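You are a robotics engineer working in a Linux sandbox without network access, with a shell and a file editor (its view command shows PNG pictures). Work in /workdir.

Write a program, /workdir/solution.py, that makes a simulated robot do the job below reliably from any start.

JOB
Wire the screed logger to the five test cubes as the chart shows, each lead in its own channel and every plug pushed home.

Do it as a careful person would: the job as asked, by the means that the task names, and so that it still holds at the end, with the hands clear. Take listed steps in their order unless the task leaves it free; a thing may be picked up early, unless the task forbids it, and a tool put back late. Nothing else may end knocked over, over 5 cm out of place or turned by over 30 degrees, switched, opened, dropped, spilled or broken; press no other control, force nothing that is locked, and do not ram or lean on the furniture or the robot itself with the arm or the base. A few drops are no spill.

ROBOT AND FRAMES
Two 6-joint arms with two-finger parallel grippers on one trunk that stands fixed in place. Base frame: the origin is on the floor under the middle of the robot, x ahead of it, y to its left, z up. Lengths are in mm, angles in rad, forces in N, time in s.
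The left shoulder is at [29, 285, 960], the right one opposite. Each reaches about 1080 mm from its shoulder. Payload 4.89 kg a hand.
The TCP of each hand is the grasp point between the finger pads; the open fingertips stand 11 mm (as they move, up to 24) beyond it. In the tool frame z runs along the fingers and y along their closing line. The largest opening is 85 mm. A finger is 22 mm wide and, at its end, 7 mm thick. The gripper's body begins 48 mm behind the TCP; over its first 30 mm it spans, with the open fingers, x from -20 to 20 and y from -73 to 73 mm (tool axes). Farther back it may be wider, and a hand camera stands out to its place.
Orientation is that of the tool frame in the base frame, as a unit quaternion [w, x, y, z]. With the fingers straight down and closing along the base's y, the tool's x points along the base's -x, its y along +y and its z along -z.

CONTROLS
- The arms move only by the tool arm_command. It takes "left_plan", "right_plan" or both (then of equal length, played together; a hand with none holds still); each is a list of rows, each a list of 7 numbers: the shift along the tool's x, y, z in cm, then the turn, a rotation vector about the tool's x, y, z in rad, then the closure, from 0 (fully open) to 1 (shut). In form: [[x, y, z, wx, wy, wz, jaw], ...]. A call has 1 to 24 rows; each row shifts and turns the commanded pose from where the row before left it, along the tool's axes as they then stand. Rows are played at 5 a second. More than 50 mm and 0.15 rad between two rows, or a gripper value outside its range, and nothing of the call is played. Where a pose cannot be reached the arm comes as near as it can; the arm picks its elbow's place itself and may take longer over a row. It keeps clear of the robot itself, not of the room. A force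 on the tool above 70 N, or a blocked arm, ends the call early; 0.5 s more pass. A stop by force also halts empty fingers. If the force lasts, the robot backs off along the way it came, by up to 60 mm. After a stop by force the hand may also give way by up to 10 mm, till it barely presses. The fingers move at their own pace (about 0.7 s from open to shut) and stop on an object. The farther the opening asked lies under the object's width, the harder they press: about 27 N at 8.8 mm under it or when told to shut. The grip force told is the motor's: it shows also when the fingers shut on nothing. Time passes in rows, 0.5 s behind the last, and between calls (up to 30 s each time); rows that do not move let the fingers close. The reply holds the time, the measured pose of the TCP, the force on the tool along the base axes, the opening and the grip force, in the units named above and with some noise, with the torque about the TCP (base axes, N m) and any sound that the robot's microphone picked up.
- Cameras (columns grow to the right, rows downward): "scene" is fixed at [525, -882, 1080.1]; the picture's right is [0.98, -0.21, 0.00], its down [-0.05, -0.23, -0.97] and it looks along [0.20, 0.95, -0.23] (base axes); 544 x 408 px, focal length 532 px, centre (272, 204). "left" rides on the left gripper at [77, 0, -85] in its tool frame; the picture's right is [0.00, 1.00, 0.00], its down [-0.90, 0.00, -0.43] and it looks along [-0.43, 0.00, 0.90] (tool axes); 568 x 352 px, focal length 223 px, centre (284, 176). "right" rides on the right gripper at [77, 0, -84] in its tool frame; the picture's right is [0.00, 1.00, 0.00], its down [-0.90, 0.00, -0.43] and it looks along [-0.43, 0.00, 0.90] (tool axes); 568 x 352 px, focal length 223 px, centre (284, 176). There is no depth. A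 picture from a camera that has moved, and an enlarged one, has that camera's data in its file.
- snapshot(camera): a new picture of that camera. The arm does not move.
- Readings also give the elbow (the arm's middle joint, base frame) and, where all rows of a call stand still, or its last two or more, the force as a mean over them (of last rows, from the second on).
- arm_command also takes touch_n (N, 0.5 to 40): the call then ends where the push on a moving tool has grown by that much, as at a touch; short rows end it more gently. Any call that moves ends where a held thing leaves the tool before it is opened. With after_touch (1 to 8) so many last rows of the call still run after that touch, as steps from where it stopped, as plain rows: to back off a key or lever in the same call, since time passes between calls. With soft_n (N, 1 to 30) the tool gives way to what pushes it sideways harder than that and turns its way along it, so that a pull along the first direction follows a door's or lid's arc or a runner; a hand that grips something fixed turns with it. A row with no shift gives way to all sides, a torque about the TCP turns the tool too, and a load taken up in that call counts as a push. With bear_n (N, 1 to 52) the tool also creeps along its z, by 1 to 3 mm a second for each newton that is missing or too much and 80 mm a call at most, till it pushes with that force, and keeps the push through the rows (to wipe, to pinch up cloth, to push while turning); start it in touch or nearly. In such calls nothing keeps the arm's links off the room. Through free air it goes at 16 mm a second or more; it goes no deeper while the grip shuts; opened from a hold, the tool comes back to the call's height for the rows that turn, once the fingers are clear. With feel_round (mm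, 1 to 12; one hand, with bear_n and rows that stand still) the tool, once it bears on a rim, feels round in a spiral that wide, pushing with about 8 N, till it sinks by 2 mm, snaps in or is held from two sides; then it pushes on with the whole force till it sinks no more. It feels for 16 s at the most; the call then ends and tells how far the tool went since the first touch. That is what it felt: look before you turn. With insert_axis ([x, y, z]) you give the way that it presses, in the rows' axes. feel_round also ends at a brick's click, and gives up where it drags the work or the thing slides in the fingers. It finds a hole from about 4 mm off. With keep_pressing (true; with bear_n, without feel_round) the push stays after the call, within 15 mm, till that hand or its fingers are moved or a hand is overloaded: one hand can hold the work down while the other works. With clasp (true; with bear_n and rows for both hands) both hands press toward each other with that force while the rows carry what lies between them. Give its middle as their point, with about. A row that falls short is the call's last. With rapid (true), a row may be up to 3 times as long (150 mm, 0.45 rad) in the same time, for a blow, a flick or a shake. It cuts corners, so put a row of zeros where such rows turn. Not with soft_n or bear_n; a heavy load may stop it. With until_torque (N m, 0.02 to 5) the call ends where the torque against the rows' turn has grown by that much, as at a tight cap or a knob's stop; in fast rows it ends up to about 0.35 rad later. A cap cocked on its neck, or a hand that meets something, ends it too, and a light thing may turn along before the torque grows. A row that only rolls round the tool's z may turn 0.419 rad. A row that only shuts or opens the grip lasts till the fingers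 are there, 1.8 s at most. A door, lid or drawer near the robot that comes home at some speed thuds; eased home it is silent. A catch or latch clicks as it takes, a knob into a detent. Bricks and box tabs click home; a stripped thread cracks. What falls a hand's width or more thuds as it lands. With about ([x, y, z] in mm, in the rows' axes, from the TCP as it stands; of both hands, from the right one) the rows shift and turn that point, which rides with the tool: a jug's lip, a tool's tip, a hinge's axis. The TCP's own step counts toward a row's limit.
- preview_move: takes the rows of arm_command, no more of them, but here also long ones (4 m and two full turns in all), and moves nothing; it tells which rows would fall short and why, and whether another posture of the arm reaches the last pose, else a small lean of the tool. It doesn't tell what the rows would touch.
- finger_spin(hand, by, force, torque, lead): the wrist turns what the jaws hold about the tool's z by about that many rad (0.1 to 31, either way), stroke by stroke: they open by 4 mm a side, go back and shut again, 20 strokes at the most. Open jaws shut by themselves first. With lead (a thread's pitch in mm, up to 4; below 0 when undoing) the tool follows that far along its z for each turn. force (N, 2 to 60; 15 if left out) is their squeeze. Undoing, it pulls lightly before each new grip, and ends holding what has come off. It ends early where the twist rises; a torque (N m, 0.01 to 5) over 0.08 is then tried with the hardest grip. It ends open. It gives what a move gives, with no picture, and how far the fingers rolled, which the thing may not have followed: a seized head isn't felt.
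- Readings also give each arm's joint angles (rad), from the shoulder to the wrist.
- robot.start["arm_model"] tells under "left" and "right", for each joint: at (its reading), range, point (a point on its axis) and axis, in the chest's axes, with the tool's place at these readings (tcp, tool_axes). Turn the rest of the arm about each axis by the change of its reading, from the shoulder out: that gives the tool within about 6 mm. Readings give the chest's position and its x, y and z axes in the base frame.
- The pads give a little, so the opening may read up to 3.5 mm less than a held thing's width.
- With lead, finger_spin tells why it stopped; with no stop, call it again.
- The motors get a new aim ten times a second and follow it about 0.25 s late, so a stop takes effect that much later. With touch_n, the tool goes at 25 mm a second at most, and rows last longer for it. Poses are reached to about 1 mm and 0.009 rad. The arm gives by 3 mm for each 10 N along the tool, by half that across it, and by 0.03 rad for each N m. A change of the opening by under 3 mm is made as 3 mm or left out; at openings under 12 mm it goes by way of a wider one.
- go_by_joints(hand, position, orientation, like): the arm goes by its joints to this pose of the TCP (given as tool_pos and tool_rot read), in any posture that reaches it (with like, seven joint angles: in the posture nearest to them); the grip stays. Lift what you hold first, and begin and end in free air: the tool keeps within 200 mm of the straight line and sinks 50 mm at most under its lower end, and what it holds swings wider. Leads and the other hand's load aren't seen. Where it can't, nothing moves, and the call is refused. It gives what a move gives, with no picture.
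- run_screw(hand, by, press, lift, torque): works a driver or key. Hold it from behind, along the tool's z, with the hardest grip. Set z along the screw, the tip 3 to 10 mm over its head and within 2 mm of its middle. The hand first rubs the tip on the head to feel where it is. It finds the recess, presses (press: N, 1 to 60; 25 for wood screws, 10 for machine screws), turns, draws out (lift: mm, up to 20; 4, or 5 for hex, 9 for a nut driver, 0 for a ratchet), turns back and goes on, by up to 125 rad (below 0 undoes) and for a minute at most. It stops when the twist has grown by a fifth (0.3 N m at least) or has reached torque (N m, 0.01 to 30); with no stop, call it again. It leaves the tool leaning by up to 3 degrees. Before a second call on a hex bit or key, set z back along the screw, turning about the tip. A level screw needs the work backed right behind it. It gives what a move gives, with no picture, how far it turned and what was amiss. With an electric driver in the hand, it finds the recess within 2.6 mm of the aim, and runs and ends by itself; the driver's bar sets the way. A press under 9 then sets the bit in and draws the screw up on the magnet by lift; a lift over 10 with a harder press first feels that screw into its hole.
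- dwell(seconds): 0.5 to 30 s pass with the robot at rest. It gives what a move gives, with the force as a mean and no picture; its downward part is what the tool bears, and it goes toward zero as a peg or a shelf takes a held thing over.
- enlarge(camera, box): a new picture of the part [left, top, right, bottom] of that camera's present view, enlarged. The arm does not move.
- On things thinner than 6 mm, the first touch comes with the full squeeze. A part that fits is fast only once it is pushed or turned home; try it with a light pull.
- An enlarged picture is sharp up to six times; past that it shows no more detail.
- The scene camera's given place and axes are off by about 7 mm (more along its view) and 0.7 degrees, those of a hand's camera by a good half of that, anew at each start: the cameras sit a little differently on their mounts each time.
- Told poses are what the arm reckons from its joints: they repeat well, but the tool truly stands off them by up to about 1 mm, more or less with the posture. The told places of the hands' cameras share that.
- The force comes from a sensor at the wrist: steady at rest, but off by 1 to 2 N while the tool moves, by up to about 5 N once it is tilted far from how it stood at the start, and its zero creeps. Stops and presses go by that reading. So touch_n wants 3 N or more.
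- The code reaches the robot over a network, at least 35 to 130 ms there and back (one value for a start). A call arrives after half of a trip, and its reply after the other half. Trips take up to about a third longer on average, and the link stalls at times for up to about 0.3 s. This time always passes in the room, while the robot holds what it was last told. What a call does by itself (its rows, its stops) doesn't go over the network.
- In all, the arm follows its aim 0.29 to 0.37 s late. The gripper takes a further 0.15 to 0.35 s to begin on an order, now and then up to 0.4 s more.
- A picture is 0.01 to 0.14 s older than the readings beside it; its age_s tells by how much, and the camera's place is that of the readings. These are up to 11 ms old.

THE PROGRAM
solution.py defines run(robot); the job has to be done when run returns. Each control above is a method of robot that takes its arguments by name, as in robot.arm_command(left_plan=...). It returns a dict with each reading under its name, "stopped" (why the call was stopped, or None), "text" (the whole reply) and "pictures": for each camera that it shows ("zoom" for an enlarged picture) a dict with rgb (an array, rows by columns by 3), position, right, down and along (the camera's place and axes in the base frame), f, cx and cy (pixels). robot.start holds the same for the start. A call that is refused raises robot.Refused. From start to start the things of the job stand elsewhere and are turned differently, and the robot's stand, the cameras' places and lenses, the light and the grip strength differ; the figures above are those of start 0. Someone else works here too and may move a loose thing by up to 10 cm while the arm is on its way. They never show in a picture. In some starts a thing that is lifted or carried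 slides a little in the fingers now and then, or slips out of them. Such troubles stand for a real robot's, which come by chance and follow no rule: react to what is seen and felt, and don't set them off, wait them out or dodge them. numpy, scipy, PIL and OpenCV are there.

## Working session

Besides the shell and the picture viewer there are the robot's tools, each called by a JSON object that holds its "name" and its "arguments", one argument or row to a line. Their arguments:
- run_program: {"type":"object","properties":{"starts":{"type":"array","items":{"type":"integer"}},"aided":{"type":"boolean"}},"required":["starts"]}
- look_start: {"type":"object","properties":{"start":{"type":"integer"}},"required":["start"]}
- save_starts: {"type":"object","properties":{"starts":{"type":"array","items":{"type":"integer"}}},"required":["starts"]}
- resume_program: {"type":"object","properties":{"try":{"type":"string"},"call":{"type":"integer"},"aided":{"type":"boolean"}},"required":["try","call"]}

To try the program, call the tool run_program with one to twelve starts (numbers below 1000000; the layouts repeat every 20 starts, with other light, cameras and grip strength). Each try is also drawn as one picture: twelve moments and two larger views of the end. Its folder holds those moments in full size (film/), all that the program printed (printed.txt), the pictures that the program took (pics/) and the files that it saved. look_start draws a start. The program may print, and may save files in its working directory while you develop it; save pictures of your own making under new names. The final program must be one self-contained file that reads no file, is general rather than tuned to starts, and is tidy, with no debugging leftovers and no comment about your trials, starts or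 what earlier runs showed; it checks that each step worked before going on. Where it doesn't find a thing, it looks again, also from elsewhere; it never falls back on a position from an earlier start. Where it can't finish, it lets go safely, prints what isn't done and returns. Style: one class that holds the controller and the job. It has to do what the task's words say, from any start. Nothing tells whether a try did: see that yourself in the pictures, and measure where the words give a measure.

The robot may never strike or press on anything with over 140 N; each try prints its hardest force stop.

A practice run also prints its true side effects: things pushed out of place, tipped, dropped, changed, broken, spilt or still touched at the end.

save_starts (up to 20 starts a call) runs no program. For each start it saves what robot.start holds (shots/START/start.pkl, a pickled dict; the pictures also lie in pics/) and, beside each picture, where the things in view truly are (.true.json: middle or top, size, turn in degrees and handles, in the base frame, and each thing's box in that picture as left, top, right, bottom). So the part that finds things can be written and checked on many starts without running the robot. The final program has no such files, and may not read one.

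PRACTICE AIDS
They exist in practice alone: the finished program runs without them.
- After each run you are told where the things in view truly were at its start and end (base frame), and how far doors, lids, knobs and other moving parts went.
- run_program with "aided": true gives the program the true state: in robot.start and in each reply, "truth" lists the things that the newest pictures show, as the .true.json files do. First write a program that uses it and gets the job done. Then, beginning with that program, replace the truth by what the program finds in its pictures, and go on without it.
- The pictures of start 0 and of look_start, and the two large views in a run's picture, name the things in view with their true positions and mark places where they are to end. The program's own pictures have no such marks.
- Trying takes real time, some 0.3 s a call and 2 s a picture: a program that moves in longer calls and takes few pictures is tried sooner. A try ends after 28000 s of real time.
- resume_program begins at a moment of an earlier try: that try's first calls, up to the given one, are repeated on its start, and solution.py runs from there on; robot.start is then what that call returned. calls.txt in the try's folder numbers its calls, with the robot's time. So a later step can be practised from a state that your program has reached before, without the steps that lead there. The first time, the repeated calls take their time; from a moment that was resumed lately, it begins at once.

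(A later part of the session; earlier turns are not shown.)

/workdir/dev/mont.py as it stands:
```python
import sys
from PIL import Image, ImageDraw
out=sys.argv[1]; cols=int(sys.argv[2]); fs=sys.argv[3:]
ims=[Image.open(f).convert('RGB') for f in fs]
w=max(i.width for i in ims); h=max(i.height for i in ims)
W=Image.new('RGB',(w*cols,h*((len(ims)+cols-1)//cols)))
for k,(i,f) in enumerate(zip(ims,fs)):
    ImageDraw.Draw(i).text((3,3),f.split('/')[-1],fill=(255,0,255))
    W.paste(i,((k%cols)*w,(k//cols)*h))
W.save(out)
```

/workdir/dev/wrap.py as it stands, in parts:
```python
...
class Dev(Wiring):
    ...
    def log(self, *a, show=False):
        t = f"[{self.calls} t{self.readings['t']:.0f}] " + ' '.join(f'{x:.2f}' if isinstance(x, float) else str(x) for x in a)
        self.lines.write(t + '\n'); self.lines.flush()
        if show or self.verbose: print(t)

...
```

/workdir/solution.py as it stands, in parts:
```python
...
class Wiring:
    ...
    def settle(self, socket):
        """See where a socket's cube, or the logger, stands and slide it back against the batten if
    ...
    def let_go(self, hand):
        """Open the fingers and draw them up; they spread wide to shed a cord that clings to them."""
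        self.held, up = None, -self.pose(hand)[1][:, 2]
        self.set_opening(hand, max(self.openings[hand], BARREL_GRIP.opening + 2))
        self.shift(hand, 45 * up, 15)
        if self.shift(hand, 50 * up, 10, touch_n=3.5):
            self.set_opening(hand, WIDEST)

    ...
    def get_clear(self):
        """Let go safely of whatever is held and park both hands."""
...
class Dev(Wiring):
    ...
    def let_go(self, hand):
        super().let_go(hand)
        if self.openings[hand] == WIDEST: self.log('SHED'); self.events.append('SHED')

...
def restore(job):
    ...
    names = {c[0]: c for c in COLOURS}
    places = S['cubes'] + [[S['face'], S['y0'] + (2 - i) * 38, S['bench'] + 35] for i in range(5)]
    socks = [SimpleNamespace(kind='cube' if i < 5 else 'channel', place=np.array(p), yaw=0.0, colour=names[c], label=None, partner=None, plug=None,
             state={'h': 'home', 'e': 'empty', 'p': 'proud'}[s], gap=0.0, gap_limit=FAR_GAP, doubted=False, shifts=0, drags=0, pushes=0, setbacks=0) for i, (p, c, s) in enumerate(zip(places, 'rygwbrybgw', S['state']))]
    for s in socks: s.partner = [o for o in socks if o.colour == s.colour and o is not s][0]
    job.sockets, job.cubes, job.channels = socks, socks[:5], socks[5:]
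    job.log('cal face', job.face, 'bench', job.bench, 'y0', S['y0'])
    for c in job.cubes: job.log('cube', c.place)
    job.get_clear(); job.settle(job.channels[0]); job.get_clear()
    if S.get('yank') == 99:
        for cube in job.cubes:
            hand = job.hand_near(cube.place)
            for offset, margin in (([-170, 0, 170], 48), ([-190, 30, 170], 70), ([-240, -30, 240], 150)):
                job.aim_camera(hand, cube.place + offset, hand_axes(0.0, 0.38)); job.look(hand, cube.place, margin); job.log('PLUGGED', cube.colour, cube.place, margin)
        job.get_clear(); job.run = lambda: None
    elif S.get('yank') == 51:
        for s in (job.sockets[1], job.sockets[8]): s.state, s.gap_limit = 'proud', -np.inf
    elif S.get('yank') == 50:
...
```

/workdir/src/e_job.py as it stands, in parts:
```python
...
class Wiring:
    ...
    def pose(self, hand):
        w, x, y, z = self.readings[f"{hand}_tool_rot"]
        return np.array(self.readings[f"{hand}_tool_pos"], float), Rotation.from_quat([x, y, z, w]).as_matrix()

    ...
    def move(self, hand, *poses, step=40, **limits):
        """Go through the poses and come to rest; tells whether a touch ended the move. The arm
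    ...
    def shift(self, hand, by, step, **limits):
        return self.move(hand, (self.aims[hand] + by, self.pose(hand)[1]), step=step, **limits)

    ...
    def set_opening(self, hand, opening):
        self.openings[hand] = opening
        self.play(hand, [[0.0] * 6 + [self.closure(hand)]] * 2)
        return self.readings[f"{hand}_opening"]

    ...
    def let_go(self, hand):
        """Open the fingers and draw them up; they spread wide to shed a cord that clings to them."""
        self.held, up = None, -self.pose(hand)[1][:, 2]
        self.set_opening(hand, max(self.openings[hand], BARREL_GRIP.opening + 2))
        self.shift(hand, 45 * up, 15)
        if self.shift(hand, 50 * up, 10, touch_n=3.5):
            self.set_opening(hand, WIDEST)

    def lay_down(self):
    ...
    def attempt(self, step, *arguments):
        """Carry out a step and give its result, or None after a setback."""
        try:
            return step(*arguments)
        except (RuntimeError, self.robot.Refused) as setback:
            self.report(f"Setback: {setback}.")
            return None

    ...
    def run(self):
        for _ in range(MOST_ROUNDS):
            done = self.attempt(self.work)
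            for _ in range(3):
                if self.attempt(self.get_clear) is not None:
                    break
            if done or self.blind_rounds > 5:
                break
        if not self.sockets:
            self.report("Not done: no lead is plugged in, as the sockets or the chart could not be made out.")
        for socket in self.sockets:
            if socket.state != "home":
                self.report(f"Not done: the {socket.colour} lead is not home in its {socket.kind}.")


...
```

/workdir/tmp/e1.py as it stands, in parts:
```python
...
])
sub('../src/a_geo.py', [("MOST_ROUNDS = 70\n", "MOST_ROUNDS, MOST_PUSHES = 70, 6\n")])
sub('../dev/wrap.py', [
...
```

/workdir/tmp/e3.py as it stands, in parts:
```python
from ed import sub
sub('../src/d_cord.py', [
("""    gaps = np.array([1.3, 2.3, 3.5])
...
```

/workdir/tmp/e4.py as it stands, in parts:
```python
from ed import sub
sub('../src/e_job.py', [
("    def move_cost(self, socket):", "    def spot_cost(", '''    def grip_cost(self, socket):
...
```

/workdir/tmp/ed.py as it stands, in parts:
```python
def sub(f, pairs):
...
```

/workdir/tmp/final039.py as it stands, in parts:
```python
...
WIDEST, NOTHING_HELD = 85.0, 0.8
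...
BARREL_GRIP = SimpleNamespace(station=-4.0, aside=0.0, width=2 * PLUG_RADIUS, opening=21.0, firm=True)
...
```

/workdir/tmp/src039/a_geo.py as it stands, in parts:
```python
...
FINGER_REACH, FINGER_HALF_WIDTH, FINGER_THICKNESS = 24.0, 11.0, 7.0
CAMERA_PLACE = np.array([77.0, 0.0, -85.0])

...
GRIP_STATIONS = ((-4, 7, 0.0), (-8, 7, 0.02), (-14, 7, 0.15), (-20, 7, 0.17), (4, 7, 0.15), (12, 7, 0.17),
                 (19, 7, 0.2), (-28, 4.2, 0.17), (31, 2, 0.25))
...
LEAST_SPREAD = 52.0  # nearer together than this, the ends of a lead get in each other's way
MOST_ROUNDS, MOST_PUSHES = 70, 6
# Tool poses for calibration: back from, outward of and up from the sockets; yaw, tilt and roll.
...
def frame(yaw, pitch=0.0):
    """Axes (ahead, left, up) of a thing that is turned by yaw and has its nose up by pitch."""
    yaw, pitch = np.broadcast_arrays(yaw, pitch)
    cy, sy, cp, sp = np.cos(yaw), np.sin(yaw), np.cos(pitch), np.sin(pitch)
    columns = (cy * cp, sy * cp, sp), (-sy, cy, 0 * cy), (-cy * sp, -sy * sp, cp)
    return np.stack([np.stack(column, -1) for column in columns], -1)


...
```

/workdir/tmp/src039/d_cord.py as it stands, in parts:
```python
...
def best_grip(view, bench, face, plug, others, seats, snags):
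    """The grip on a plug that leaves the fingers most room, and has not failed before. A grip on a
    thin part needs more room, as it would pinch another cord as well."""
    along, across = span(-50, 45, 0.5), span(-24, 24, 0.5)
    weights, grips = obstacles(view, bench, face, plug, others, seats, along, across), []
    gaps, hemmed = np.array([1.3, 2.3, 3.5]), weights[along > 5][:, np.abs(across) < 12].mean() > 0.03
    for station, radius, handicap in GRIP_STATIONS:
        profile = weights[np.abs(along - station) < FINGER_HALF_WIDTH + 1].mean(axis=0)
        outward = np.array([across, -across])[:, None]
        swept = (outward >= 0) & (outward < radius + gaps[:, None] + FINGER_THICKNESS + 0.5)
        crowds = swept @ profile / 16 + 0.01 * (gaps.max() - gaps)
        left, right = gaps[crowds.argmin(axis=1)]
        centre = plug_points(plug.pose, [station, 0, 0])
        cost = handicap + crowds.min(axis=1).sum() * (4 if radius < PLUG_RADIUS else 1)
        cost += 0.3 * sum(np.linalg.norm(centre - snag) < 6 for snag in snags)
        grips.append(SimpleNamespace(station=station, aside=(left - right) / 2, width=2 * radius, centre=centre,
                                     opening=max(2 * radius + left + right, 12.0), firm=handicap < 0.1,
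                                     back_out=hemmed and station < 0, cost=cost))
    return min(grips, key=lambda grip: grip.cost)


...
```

```bash
cd /workdir && cat > tmp/exp1.py <<'P'
import numpy as np, cv2
from scipy.spatial.transform import Rotation
exec_src = None
def run(robot):
    r = robot.start
    def snap(cam, name, box=None):
        p = (robot.enlarge(camera=cam, box=box)['pictures']['zoom'] if box else robot.snapshot(camera=cam)['pictures'][cam])
        cv2.imwrite(name + '.jpg', np.asarray(p['rgb'])[:, :, ::-1])
    snap('left', 'a_left'); snap('scene', 'a_scene'); snap('scene', 'a_zoom', [200, 130, 340, 235])
    r = robot.arm_command(left_plan=[[0, 0, 0, 0, 0, 0, 0.0]] * 3)
    print(r['left_tool_pos'], r['left_ft_force'])
    snap('left', 'b_left'); snap('scene', 'b_zoom', [200, 130, 340, 235])
P
cp tmp/exp1.py solution.py
```

```text
(no output)
```

{"name": "resume_program", "arguments": {
  "try": "040_start52836",
  "call": 579
}}

```text
start 52836: the program ran to its end; ended at 1052 s after 6 calls; force stops 0; side effects: ml yellow lead is still touched; picture: runs/042_start52836/film.png
truly, at the start (base frame, mm): red lead middle [734.0, 211.0, 744.0]; red plug middle [812.0, 278.0, 747.0], turned -67.0 degrees; red plug middle [836.0, 223.0, 747.0], turned -67.0 degrees; yellow lead middle [611.0, 398.0, 729.0]; yellow plug middle [711.0, 406.0, 747.0], turned -102.0 degrees; yellow plug middle [699.0, 346.0, 747.0], turned -102.0 degrees; blue lead middle [655.0, -179.0, 741.0]; blue plug middle [748.0, -134.0, 747.0], turned -81.0 degrees; blue plug middle [757.0, -192.0, 747.0], turned -81.0 degrees; green lead middle [701.0, 162.0, 743.0]; green plug middle [804.0, 149.0, 747.0], turned -113.0 degrees; green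 plug middle [779.0, 95.0, 747.0], turned -114.0 degrees; white lead middle [740.0, -83.0, 743.0]; white plug middle [819.0, -18.0, 747.0], turned -67.0 degrees; white plug middle [843.0, -73.0, 747.0], turned -67.0 degrees; cement cube middle [923.0, 274.0, 775.0], turned -90.0 degrees
truly, at the end (base frame, mm): red lead middle [753.0, 301.0, 750.0]; red plug middle [876.0, 358.0, 775.0], turned -90.0 degrees; red plug middle [789.0, 157.0, 748.0], turned -155.0 degrees; yellow lead middle [766.0, 162.0, 794.0]; yellow plug middle [861.0, 261.0, 775.0], turned -78.0 degrees; yellow plug middle [870.0, 99.0, 775.0], turned -91.0 degrees; blue lead middle [783.0, -53.0, 762.0]; blue plug middle [871.0, 60.0, 775.0], turned -89.0 degrees; blue plug middle [876.0, -154.0, 775.0], turned -90.0 degrees; green lead middle [782.0, 96.0, 755.0]; green plug middle [876.0, 195.0, 775.0], turned -89.0 degrees; green plug middle [872.0, 23.0, 775.0], turned -89.0 degrees; white lead middle [778.0, -38.0, 758.0]; white plug middle [872.0, -15.0, 775.0], turned -89.0 degrees; white plug middle [876.0, -76.0, 775.0], turned -90.0 degrees; concrete cube middle [924.0, 196.0, 775.0], turned -90.0 degrees
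[720.5, 186.6, 829.5] [0.7, 0.3, -1.1]
```

```bash
cd /workdir && ls runs/042_start52836 && python dev/mont.py tmp/m.png 2 runs/042_start52836/{a_left,b_left,a_zoom,b_zoom}.jpg
```

```text
a_left.jpg
a_scene.jpg
a_zoom.jpg
b_left.jpg
b_zoom.jpg
calls.txt
film
film.png
pics
printed.txt
solution.py
```

View /workdir/tmp/m.png

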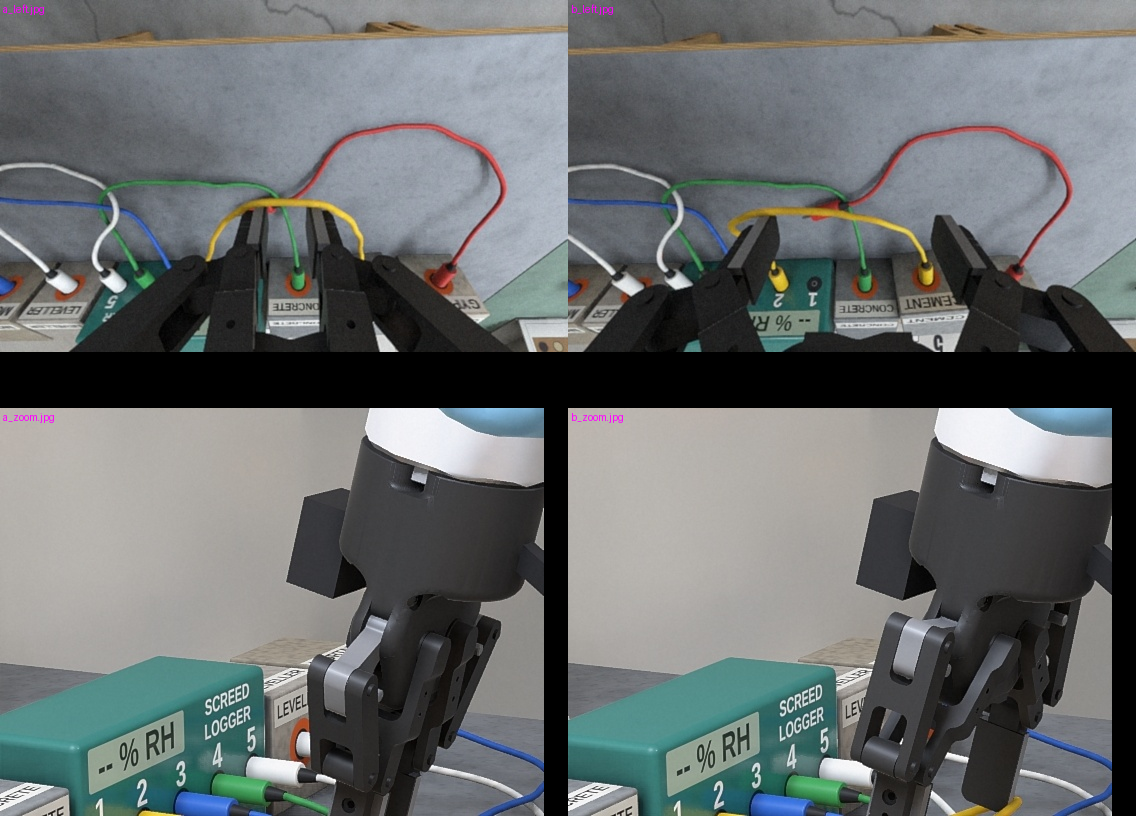

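```bash
cd /workdir && cat > tmp/exp2.py <<'P'
import numpy as np, cv2
from scipy.spatial.transform import Rotation
def run(robot):
    st = {'r': robot.start, 'n': 0}
    def snap(name, box=None):
        p = (robot.enlarge(camera='left', box=box)['pictures']['zoom'] if box else robot.snapshot(camera='left')['pictures']['left'])
        st['n'] += 1
        cv2.imwrite(f"s{st['n']:02d}_{name}.jpg", np.asarray(p['rgb'])[:, :, ::-1])
    def go(by, jaw, n=4, turn=(0, 0, 0), **k):
        w, x, y, z = st['r']['left_tool_rot']; A = Rotation.from_quat([x, y, z, w]).as_matrix()
        d = np.array(by, float) @ A / n / 10
        st['r'] = r = robot.arm_command(left_plan=[[*d.tolist(), *(np.array(turn) / n).tolist(), jaw]] * n + [[0.0] * 6 + [jaw]], **k)
        print(by, jaw, r['left_tool_pos'], r['left_ft_force'], (r['stopped'] or '')[:40])
    B = [120, 150, 400, 323]
    snap('start', [220, 170, 360, 257])
    go([40, 0, -15], 0.73); snap('slack', B)
    go([0, 0, 0], 0.0); snap('open', B)
    go([0, 0, 0], 1.0); snap('shut', B)
    go([0, 0, 0], 0.0); snap('open', B)
    go([40, 0, 20], 0.0); snap('ahead', B)
P
cp tmp/exp2.py solution.py
```

```text
(no output)
```

{"name": "resume_program", "arguments": {
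  "try": "040_start52836",
  "call": 579
}}

```text
start 52836: the program ran to its end; ended at 1061 s after 11 calls; force stops 0; side effects: none; picture: runs/043_start52836/film.png
truly, at the start (base frame, mm): red lead middle [734.0, 211.0, 744.0]; red plug middle [812.0, 278.0, 747.0], turned -67.0 degrees; red plug middle [836.0, 223.0, 747.0], turned -67.0 degrees; yellow lead middle [611.0, 398.0, 729.0]; yellow plug middle [711.0, 406.0, 747.0], turned -102.0 degrees; yellow plug middle [699.0, 346.0, 747.0], turned -102.0 degrees; blue lead middle [655.0, -179.0, 741.0]; blue plug middle [748.0, -134.0, 747.0], turned -81.0 degrees; blue plug middle [757.0, -192.0, 747.0], turned -81.0 degrees; green lead middle [701.0, 162.0, 743.0]; green plug middle [804.0, 149.0, 747.0], turned -113.0 degrees; green plug middle [779.0, 95.0, 747.0], turned -114.0 degrees; white lead middle [740.0, -83.0, 743.0]; white plug middle [819.0, -18.0, 747.0], turned -67.0 degrees; white plug middle [843.0, -73.0, 747.0], turned -67.0 degrees; cement cube middle [923.0, 274.0, 775.0], turned -90.0 degrees
truly, at the end (base frame, mm): red lead middle [753.0, 301.0, 750.0]; red plug middle [876.0, 358.0, 775.0], turned -90.0 degrees; red plug middle [788.0, 157.0, 748.0], turned -156.0 degrees; yellow lead middle [775.0, 179.0, 758.0]; yellow plug middle [872.0, 266.0, 775.0], turned -83.0 degrees; yellow plug middle [876.0, 98.0, 775.0], turned -91.0 degrees; blue lead middle [786.0, -53.0, 762.0]; blue plug middle [876.0, 59.0, 775.0], turned -90.0 degrees; blue plug middle [876.0, -154.0, 775.0], turned -90.0 degrees; green lead middle [784.0, 96.0, 755.0]; green plug middle [876.0, 196.0, 775.0], turned -89.0 degrees; green plug middle [876.0, 22.0,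 775.0], turned -90.0 degrees; white lead middle [780.0, -37.0, 758.0]; white plug middle [876.0, -16.0, 775.0], turned -90.0 degrees; white plug middle [876.0, -76.0, 775.0], turned -90.0 degrees; concrete cube middle [924.0, 196.0, 775.0], turned -90.0 degrees
[40, 0, -15] 0.73 [760.7, 186.5, 813.9] [0.1, 0.5, -0.7] 
[0, 0, 0] 0.0 [760.7, 186.4, 814.0] [0.2, 0.7, -0.5] 
[0, 0, 0] 1.0 [760.7, 186.5, 814.0] [0.2, 0.5, -0.4] 
[0, 0, 0] 0.0 [760.7, 186.5, 814.0] [0.1, 0.7, -0.5] 
[40, 0, 20] 0.0 [800.6, 186.4, 834.1] [0.0, 0.6, -0.6]
```

```bash
cd /workdir && python dev/mont.py tmp/m.png 3 runs/043_start52836/s0*.jpg
```

```text
(no output)
```

View /workdir/tmp/m.png

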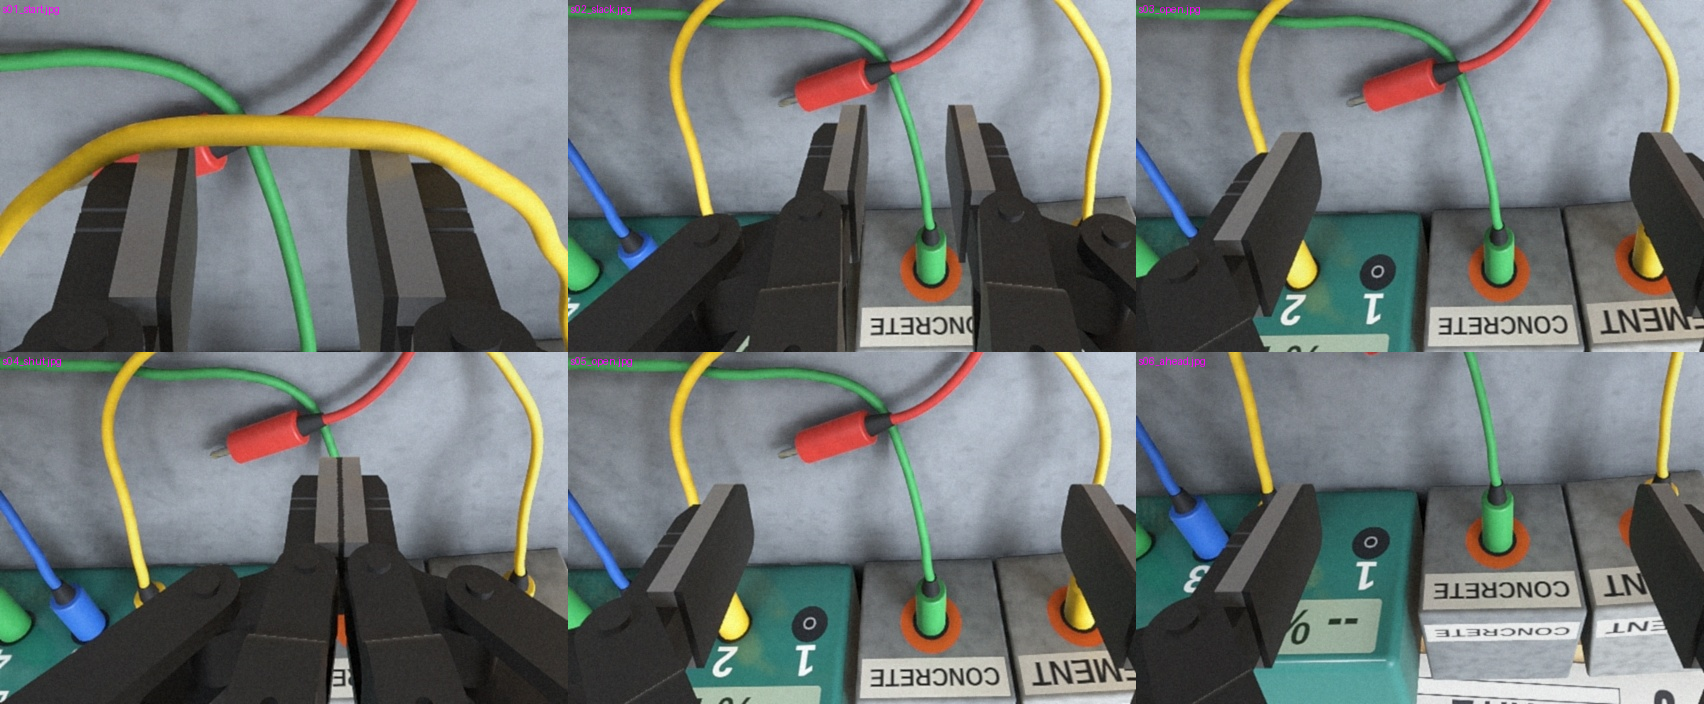

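```bash
cd /workdir && grep -n "def grip_pose" -A12 src/c_plug.py && cd tmp && python - <<'P'
from ed import sub
sub('../src/e_job.py', [(
'''        """Open the fingers and draw them up; they spread wide to shed a cord that clings to them."""
        self.held, up = None, -self.pose(hand)[1][:, 2]
        self.set_opening(hand, max(self.openings[hand], BARREL_GRIP.opening + 2))
        self.shift(hand, 45 * up, 15)
        if self.shift(hand, 50 * up, 10, touch_n=3.5):
            self.set_opening(hand, WIDEST)
''',
'''        """Open the fingers and draw them up. A taut cord clings to them, so they leave toward the
        sockets, and give it more slack and spread wide if it still pulls."""
        self.held, (place, axes) = None, self.pose(hand)
        up, ahead = -axes[:, 2], np.array([1.0, 0.0, 0.0])
        self.set_opening(hand, max(self.openings[hand], BARREL_GRIP.opening + 2))
        clear = place + 45 * up + np.clip(self.face - 95 - place[0], 0, 50) * ahead
        self.move(hand, (place + 15 * up, axes), (clear, axes), step=15)
        for _ in range(3):
            if not self.move(hand, (clear + 50 * up, axes), step=10, touch_n=3.5):
                return
            clear = clear + np.clip(self.face - 75 - clear[0], 0, 40) * ahead
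            self.move(hand, (clear + 15 * up, axes), step=10, touch_n=8)
            self.set_opening(hand, WIDEST if clear[0] < self.face - 70 else self.openings[hand] + 10)
''')])
P
sed -n '/def let_go/,/def lay_down/p' ../src/e_job.py
```

```text
93:def grip_pose(pose, tilt, back=0.0, grip=BARREL_GRIP):
94-    """The tool's pose for gripping a plug, or one that is drawn back from it along the fingers."""
95-    axes = hand_axes(pose[3], tilt + pose[4])
96-    depth = (PLUG_RADIUS - 0.7 - FINGER_HALF_WIDTH * np.sin(tilt)) / np.cos(tilt)
97-    return plug_points(pose, [grip.station, grip.aside, 0]) + (depth - FINGER_REACH - back) * axes[:, 2], axes
98-
99-
100-def plug_outline(view, pose):
101-    """Points on the visible outlines of the barrel and the boot, in the plug's own axes, with
102-    their outward normals in the picture and a flag for those of the boot."""
103-    axes, angles = frame(*pose[3:5]), np.linspace(0, 2 * np.pi, 36, endpoint=False)
104-    parts = []
105-    for profile in (BARREL, BOOT):
    def let_go(self, hand):
        """Open the fingers and draw them up. A taut cord clings to them, so they leave toward the
        sockets, and give it more slack and spread wide if it still pulls."""
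        self.held, (place, axes) = None, self.pose(hand)
        up, ahead = -axes[:, 2], np.array([1.0, 0.0, 0.0])
        self.set_opening(hand, max(self.openings[hand], BARREL_GRIP.opening + 2))
        clear = place + 45 * up + np.clip(self.face - 95 - place[0], 0, 50) * ahead
        self.move(hand, (place + 15 * up, axes), (clear, axes), step=15)
        for _ in range(3):
            if not self.move(hand, (clear + 50 * up, axes), step=10, touch_n=3.5):
                return
            clear = clear + np.clip(self.face - 75 - clear[0], 0, 40) * ahead
            self.move(hand, (clear + 15 * up, axes), step=10, touch_n=8)
            self.set_opening(hand, WIDEST if clear[0] < self.face - 70 else self.openings[hand] + 10)

    def lay_down(self):
```

```bash
cd /workdir/tmp && python - <<'P'
from ed import sub
sub('../src/e_job.py', [(
'''            self.move(hand, (clear + 15 * up, axes), step=10, touch_n=8)
            self.set_opening(hand, WIDEST if clear[0] < self.face - 70 else self.openings[hand] + 10)
''',
'''            self.move(hand, (clear + 22 * up, axes), step=10, touch_n=8)
            self.set_opening(hand, WIDEST)
'''),
('''        for _ in range(MOST_ROUNDS):
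            done = self.attempt(self.work)
''', '''        failures = 0
        for _ in range(MOST_ROUNDS):
            done = self.attempt(self.work)
            failures = failures + 1 if done is None else 0
'''),
('''            if done or self.blind_rounds > 5:''', '''            if done or self.blind_rounds > 5 or failures > MOST_FAILURES:''')])
sub('../src/a_geo.py', [('MOST_ROUNDS, MOST_PUSHES = 70, 6', 'MOST_ROUNDS, MOST_FAILURES, MOST_PUSHES = 70, 15, 6'),
('CAMERA_PLACE = np', 'LINK_REACH = 52.0  # how far the finger links stand out to the sides, at the height of the cubes\' tops\nCAMERA_PLACE = np')])
sub('../src/d_cord.py', [(
'''    for station, radius, handicap in GRIP_STATIONS:
''', '''    cos, sin = frame(plug.pose[3])[:2, 0]
    links = LINK_REACH * abs(sin) + 14 * abs(cos) - 17 * cos
    for station, radius, handicap in GRIP_STATIONS:
'''),
('''        cost += 0.3 * sum(np.linalg.norm(centre - snag) < 6 for snag in snags)
''', '''        cost += 0.3 * sum(np.linalg.norm(centre - snag) < 6 for snag in snags) + 2 * (centre[0] + links > face - 2)
''')])
P
cd .. && python - <<'P'
import glob,re
best=[]
for f in sorted(glob.glob('runs/0[23]*/log.txt')):
    run=cur=0; last=None; fails=0
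    L=open(f).read()
    rounds=re.split(r'\] state ',L)[1:]
    for r in rounds:
        cur=cur+1 if 'SETBACK' in r else 0
        run=max(run,cur)
    if run>=3: best.append((run,f.split('/')[1]))
print(sorted(best)[::-1][:20])
P
grep -h "\] plug " runs/03[0-8]*/log.txt | python -c "
import sys,re,numpy as np
n=0;far=[]
for l in sys.stdin:
    m=re.search(r'plug \w+ \[\s*(\S+)\s+(\S+)\s+(\S+)\s*\] \[\s*(\S+)\s+',l)
    if not m: continue
    n+=1; x=float(m[1]); a=np.radians(float(m[4]))
    far.append(abs(float(m[4])))
print(n, np.percentile(far,[50,90,99,100]))
"
```

```text
[(35, '032_start257'), (14, '025_start216'), (8, '025_start219'), (5, '026_start216'), (3, '027_start216')]
322 [23.85  73.98  88.579 92.3  ]
```

```bash
cd /workdir && sed -i 's/MOST_PUSHES = 70, 15, 6/MOST_PUSHES = 70, 20, 6/' src/a_geo.py && awk '$2>894 && $2<899' runs/040_start52836/calls.txt && dev/build.sh verbose 040_start52836 48 && cp solution.py tmp/r48.py && python - <<'P'
s=open('/workdir/solution.py').read()
s=s.replace("    job.get_clear(); job.settle(job.channels[0]); job.get_clear()\n","    job.openings['left']=0.0; job.let_go('left'); job.get_clear(); job.settle(job.channels[0]); job.get_clear()\n")
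open('/workdir/solution.py','w').write(s)
P
```

```text
489 895.0 s arm_command
490 897.8 s arm_command
{'face': 888.03, 'bench': 740.09, 'y0': 59.06, 'cubes': [[888.0, 356.3, 775.1], [888.0, 273.3, 775.5], [888.0, 195.3, 775.3], [888.0, -77.0, 775.1], [888.0, -155.1, 775.1]], 'errors': {'left': [-1.7486, -1.0196, -3.6685, -0.0043, -0.0011, -0.0002], 'right': [0.2478, 2.0236, 3.9327, -0.0005, 0.0016, 0.0045]}, 'state': 'hhhhhehhhh', 'yank': 0}
1695 lines
```

{"name": "resume_program", "arguments": {
  "try": "040_start52836",
  "call": 576
}}

```text
start 52836: the program ran to its end; ended at 1137 s after 52 calls; force stops 0; side effects: none; picture: runs/044_start52836/film.png
truly, at the start (base frame, mm): red lead middle [734.0, 211.0, 744.0]; red plug middle [812.0, 278.0, 747.0], turned -67.0 degrees; red plug middle [836.0, 223.0, 747.0], turned -67.0 degrees; yellow lead middle [611.0, 398.0, 729.0]; yellow plug middle [711.0, 406.0, 747.0], turned -102.0 degrees; yellow plug middle [699.0, 346.0, 747.0], turned -102.0 degrees; blue lead middle [655.0, -179.0, 741.0]; blue plug middle [748.0, -134.0, 747.0], turned -81.0 degrees; blue plug middle [757.0, -192.0, 747.0], turned -81.0 degrees; green lead middle [701.0, 162.0, 743.0]; green plug middle [804.0, 149.0, 747.0], turned -113.0 degrees; green plug middle [779.0, 95.0, 747.0], turned -114.0 degrees; white lead middle [740.0, -83.0, 743.0]; white plug middle [819.0, -18.0, 747.0], turned -67.0 degrees; white plug middle [843.0, -73.0, 747.0], turned -67.0 degrees; cement cube middle [923.0, 274.0, 775.0], turned -90.0 degrees
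truly, at the end (base frame, mm): red lead middle [789.0, 248.0, 755.0]; red plug middle [876.0, 358.0, 775.0], turned -90.0 degrees; red plug middle [876.0, 136.0, 775.0], turned -90.0 degrees; yellow lead middle [781.0, 185.0, 758.0]; yellow plug middle [876.0, 274.0, 775.0], turned -90.0 degrees; yellow plug middle [876.0, 98.0, 775.0], turned -90.0 degrees; blue lead middle [786.0, -53.0, 762.0]; blue plug middle [876.0, 59.0, 775.0], turned -90.0 degrees; blue plug middle [876.0, -154.0, 775.0], turned -90.0 degrees; green lead middle [784.0, 96.0, 755.0]; green plug middle [876.0, 195.0, 775.0], turned -89.0 degrees; green plug middle [876.0, 22.0, 775.0], turned -90.0 degrees; white lead middle [780.0, -37.0, 758.0]; white plug middle [876.0, -16.0, 775.0], turned -90.0 degrees; white plug middle [876.0, -76.0, 775.0], turned -90.0 degrees; felt buffer middle [783.0, 620.0, 764.0], turned -90.0 degrees
[0 t1045] cal face 888.03 bench 740.09 y0 59.06
[0 t1045] cube [888.  356.3 775.1]
[0 t1045] cube [888.  273.3 775.5]
[0 t1045] cube [888.  195.3 775.3]
[0 t1045] cube [888.  -77.  775.1]
[0 t1045] cube [ 888.  -155.1  775.1]
[7 t1059] logger [888.   59.1 775.1] yaw 0.00 dx 0.00
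[16 t1076] state hhhhhehhhh r1.00/0.00/-54
[16 t1076] under 
[16 t1076] ACT rR
[17 t1076] hand left 0.24 [820.8 146.4 747.1] -54.00 -> [881.  135.1 775.1]
[22 t1083] plug red [818.5 149.9 750.5] [-54.6  -7.1] 1.01 met 0.88 clutter 0.00 grip (-4, 0.0, 21.0, False) true None
[26 t1092] grip miss(tool) [-0.1  0.2  2.6] op 14.00 force 28.80
[29 t1099] held [-2.6 -0.1 17.3] d [ 1.2 -0.1 -1.2] ang [-0.1 -1.2] 1.00 met 0.90 1 true-est None
[32 t1103] held [-1.6 -0.  16.8] d [ 1.   0.1 -0.5] ang [-0.3 -0.3] 1.00 met 0.87 1 true-est None
[32 t1103] hole by [0.  0.6 7.5] vs survey [-2.1  0.3  1.6] score 0.96
[41 t1120] inserted red heard: snap
[50 t1137] END hhhhhhhhhh rR
```

```bash
cd /workdir && cp tmp/r48.py solution.py
```

```text
(no output)
```

{"name": "resume_program", "arguments": {
  "try": "040_start52836",
  "call": 490
}}

```text
start 52836: the program ran to its end; ended at 1031 s after 76 calls; force stops 0; side effects: none; picture: runs/045_start52836/film.png
truly, at the start (base frame, mm): red lead middle [734.0, 211.0, 744.0]; red plug middle [812.0, 278.0, 747.0], turned -67.0 degrees; red plug middle [836.0, 223.0, 747.0], turned -67.0 degrees; yellow lead middle [611.0, 398.0, 729.0]; yellow plug middle [711.0, 406.0, 747.0], turned -102.0 degrees; yellow plug middle [699.0, 346.0, 747.0], turned -102.0 degrees; blue lead middle [655.0, -179.0, 741.0]; blue plug middle [748.0, -134.0, 747.0], turned -81.0 degrees; blue plug middle [757.0, -192.0, 747.0], turned -81.0 degrees; green lead middle [701.0, 162.0, 743.0]; green plug middle [804.0, 149.0, 747.0], turned -113.0 degrees; green plug middle [779.0, 95.0, 747.0], turned -114.0 degrees; white lead middle [740.0, -83.0, 743.0]; white plug middle [819.0, -18.0, 747.0], turned -67.0 degrees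; white plug middle [843.0, -73.0, 747.0], turned -67.0 degrees; cement cube middle [923.0, 274.0, 775.0], turned -90.0 degrees
truly, at the end (base frame, mm): red lead middle [789.0, 247.0, 755.0]; red plug middle [876.0, 358.0, 775.0], turned -90.0 degrees; red plug middle [876.0, 135.0, 775.0], turned -90.0 degrees; yellow lead middle [781.0, 186.0, 756.0]; yellow plug middle [876.0, 274.0, 775.0], turned -90.0 degrees; yellow plug middle [876.0, 98.0, 775.0], turned -90.0 degrees; blue lead middle [786.0, -53.0, 762.0]; blue plug middle [876.0, 59.0, 775.0], turned -90.0 degrees; blue plug middle [876.0, -154.0, 775.0], turned -90.0 degrees; green lead middle [784.0, 96.0, 755.0]; green plug middle [876.0, 195.0, 775.0], turned -90.0 degrees; green plug middle [876.0, 22.0, 775.0], turned -90.0 degrees; white lead middle [780.0, -37.0, 758.0]; white plug middle [876.0, -16.0, 775.0], turned -90.0 degrees; white plug middle [876.0, -76.0, 775.0], turned -90.0 degrees; dark stain pot middle [713.0, 665.0, 763.0], turned -90.0 degrees
[0 t898] cal face 888.03 bench 740.09 y0 59.06
[0 t898] cube [888.  356.3 775.1]
[0 t898] cube [888.  273.3 775.5]
[0 t898] cube [888.  195.3 775.3]
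[0 t898] cube [888.  -77.  775.1]
[0 t898] cube [ 888.  -155.1  775.1]
[3 t902] logger [888.   59.1 775.1] yaw 0.00 dx 0.00
[12 t919] state hhhhhehhhh r0.99/1.59/-36
[12 t919] under 
[12 t919] ACT rR
[13 t919] hand left 0.24 [872.3 154.  747.1] -36.00 -> [881.  135.1 775.1]
[18 t926] plug red [867.2 158.4 751.8] [-39.3 -15.4] 1.01 met 0.87 clutter 2.20 grip (-4, -1.1, 18.8, True) true None
[20 t930] hand left 0.24 [794.  177.8 747.1] -1.62 -> [794.  177.8 747.1]
[26 t942] grip miss(tool) [ 0.   0.1 -3.5] op 2.80 force 28.50
[31 t953] DRAG [794.  177.8] -1.62 1.09
[40 t970] state hhhhhehhhh r0.99/0.00/-42
[40 t970] under 
[40 t970] ACT rR
[41 t970] hand left 0.24 [814.  151.  747.1] -42.00 -> [881.  135.1 775.1]
[46 t978] plug red [812.  152.7 749.2] [-44.4  -4. ] 1.01 met 0.84 clutter 0.00 grip (-4, 0.0, 21.0, False) true None
[50 t987] grip miss(tool) [ 0.2 -0.1  1.9] op 14.00 force 28.90
[53 t994] held [-2.4 -0.1 17.4] d [ 1.6 -0.1 -1.9] ang [-0.6 -0.4] 1.01 met 0.88 1 true-est None
[56 t998] held [-1.5 -0.2 16.7] d [ 0.9 -0.1 -0.7] ang [ 0.2 -0.4] 1.00 met 0.85 1 true-est None
[56 t998] hole by [ 0.  -0.1  7.3] vs survey [-2.   0.   1.5] score 0.96
[65 t1014] inserted red heard: snap
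[74 t1031] END hhhhhhhhhh rR DRAG rR
```

```bash
cd /workdir && dev/build.sh quiet
```

```text
1695 lines
```

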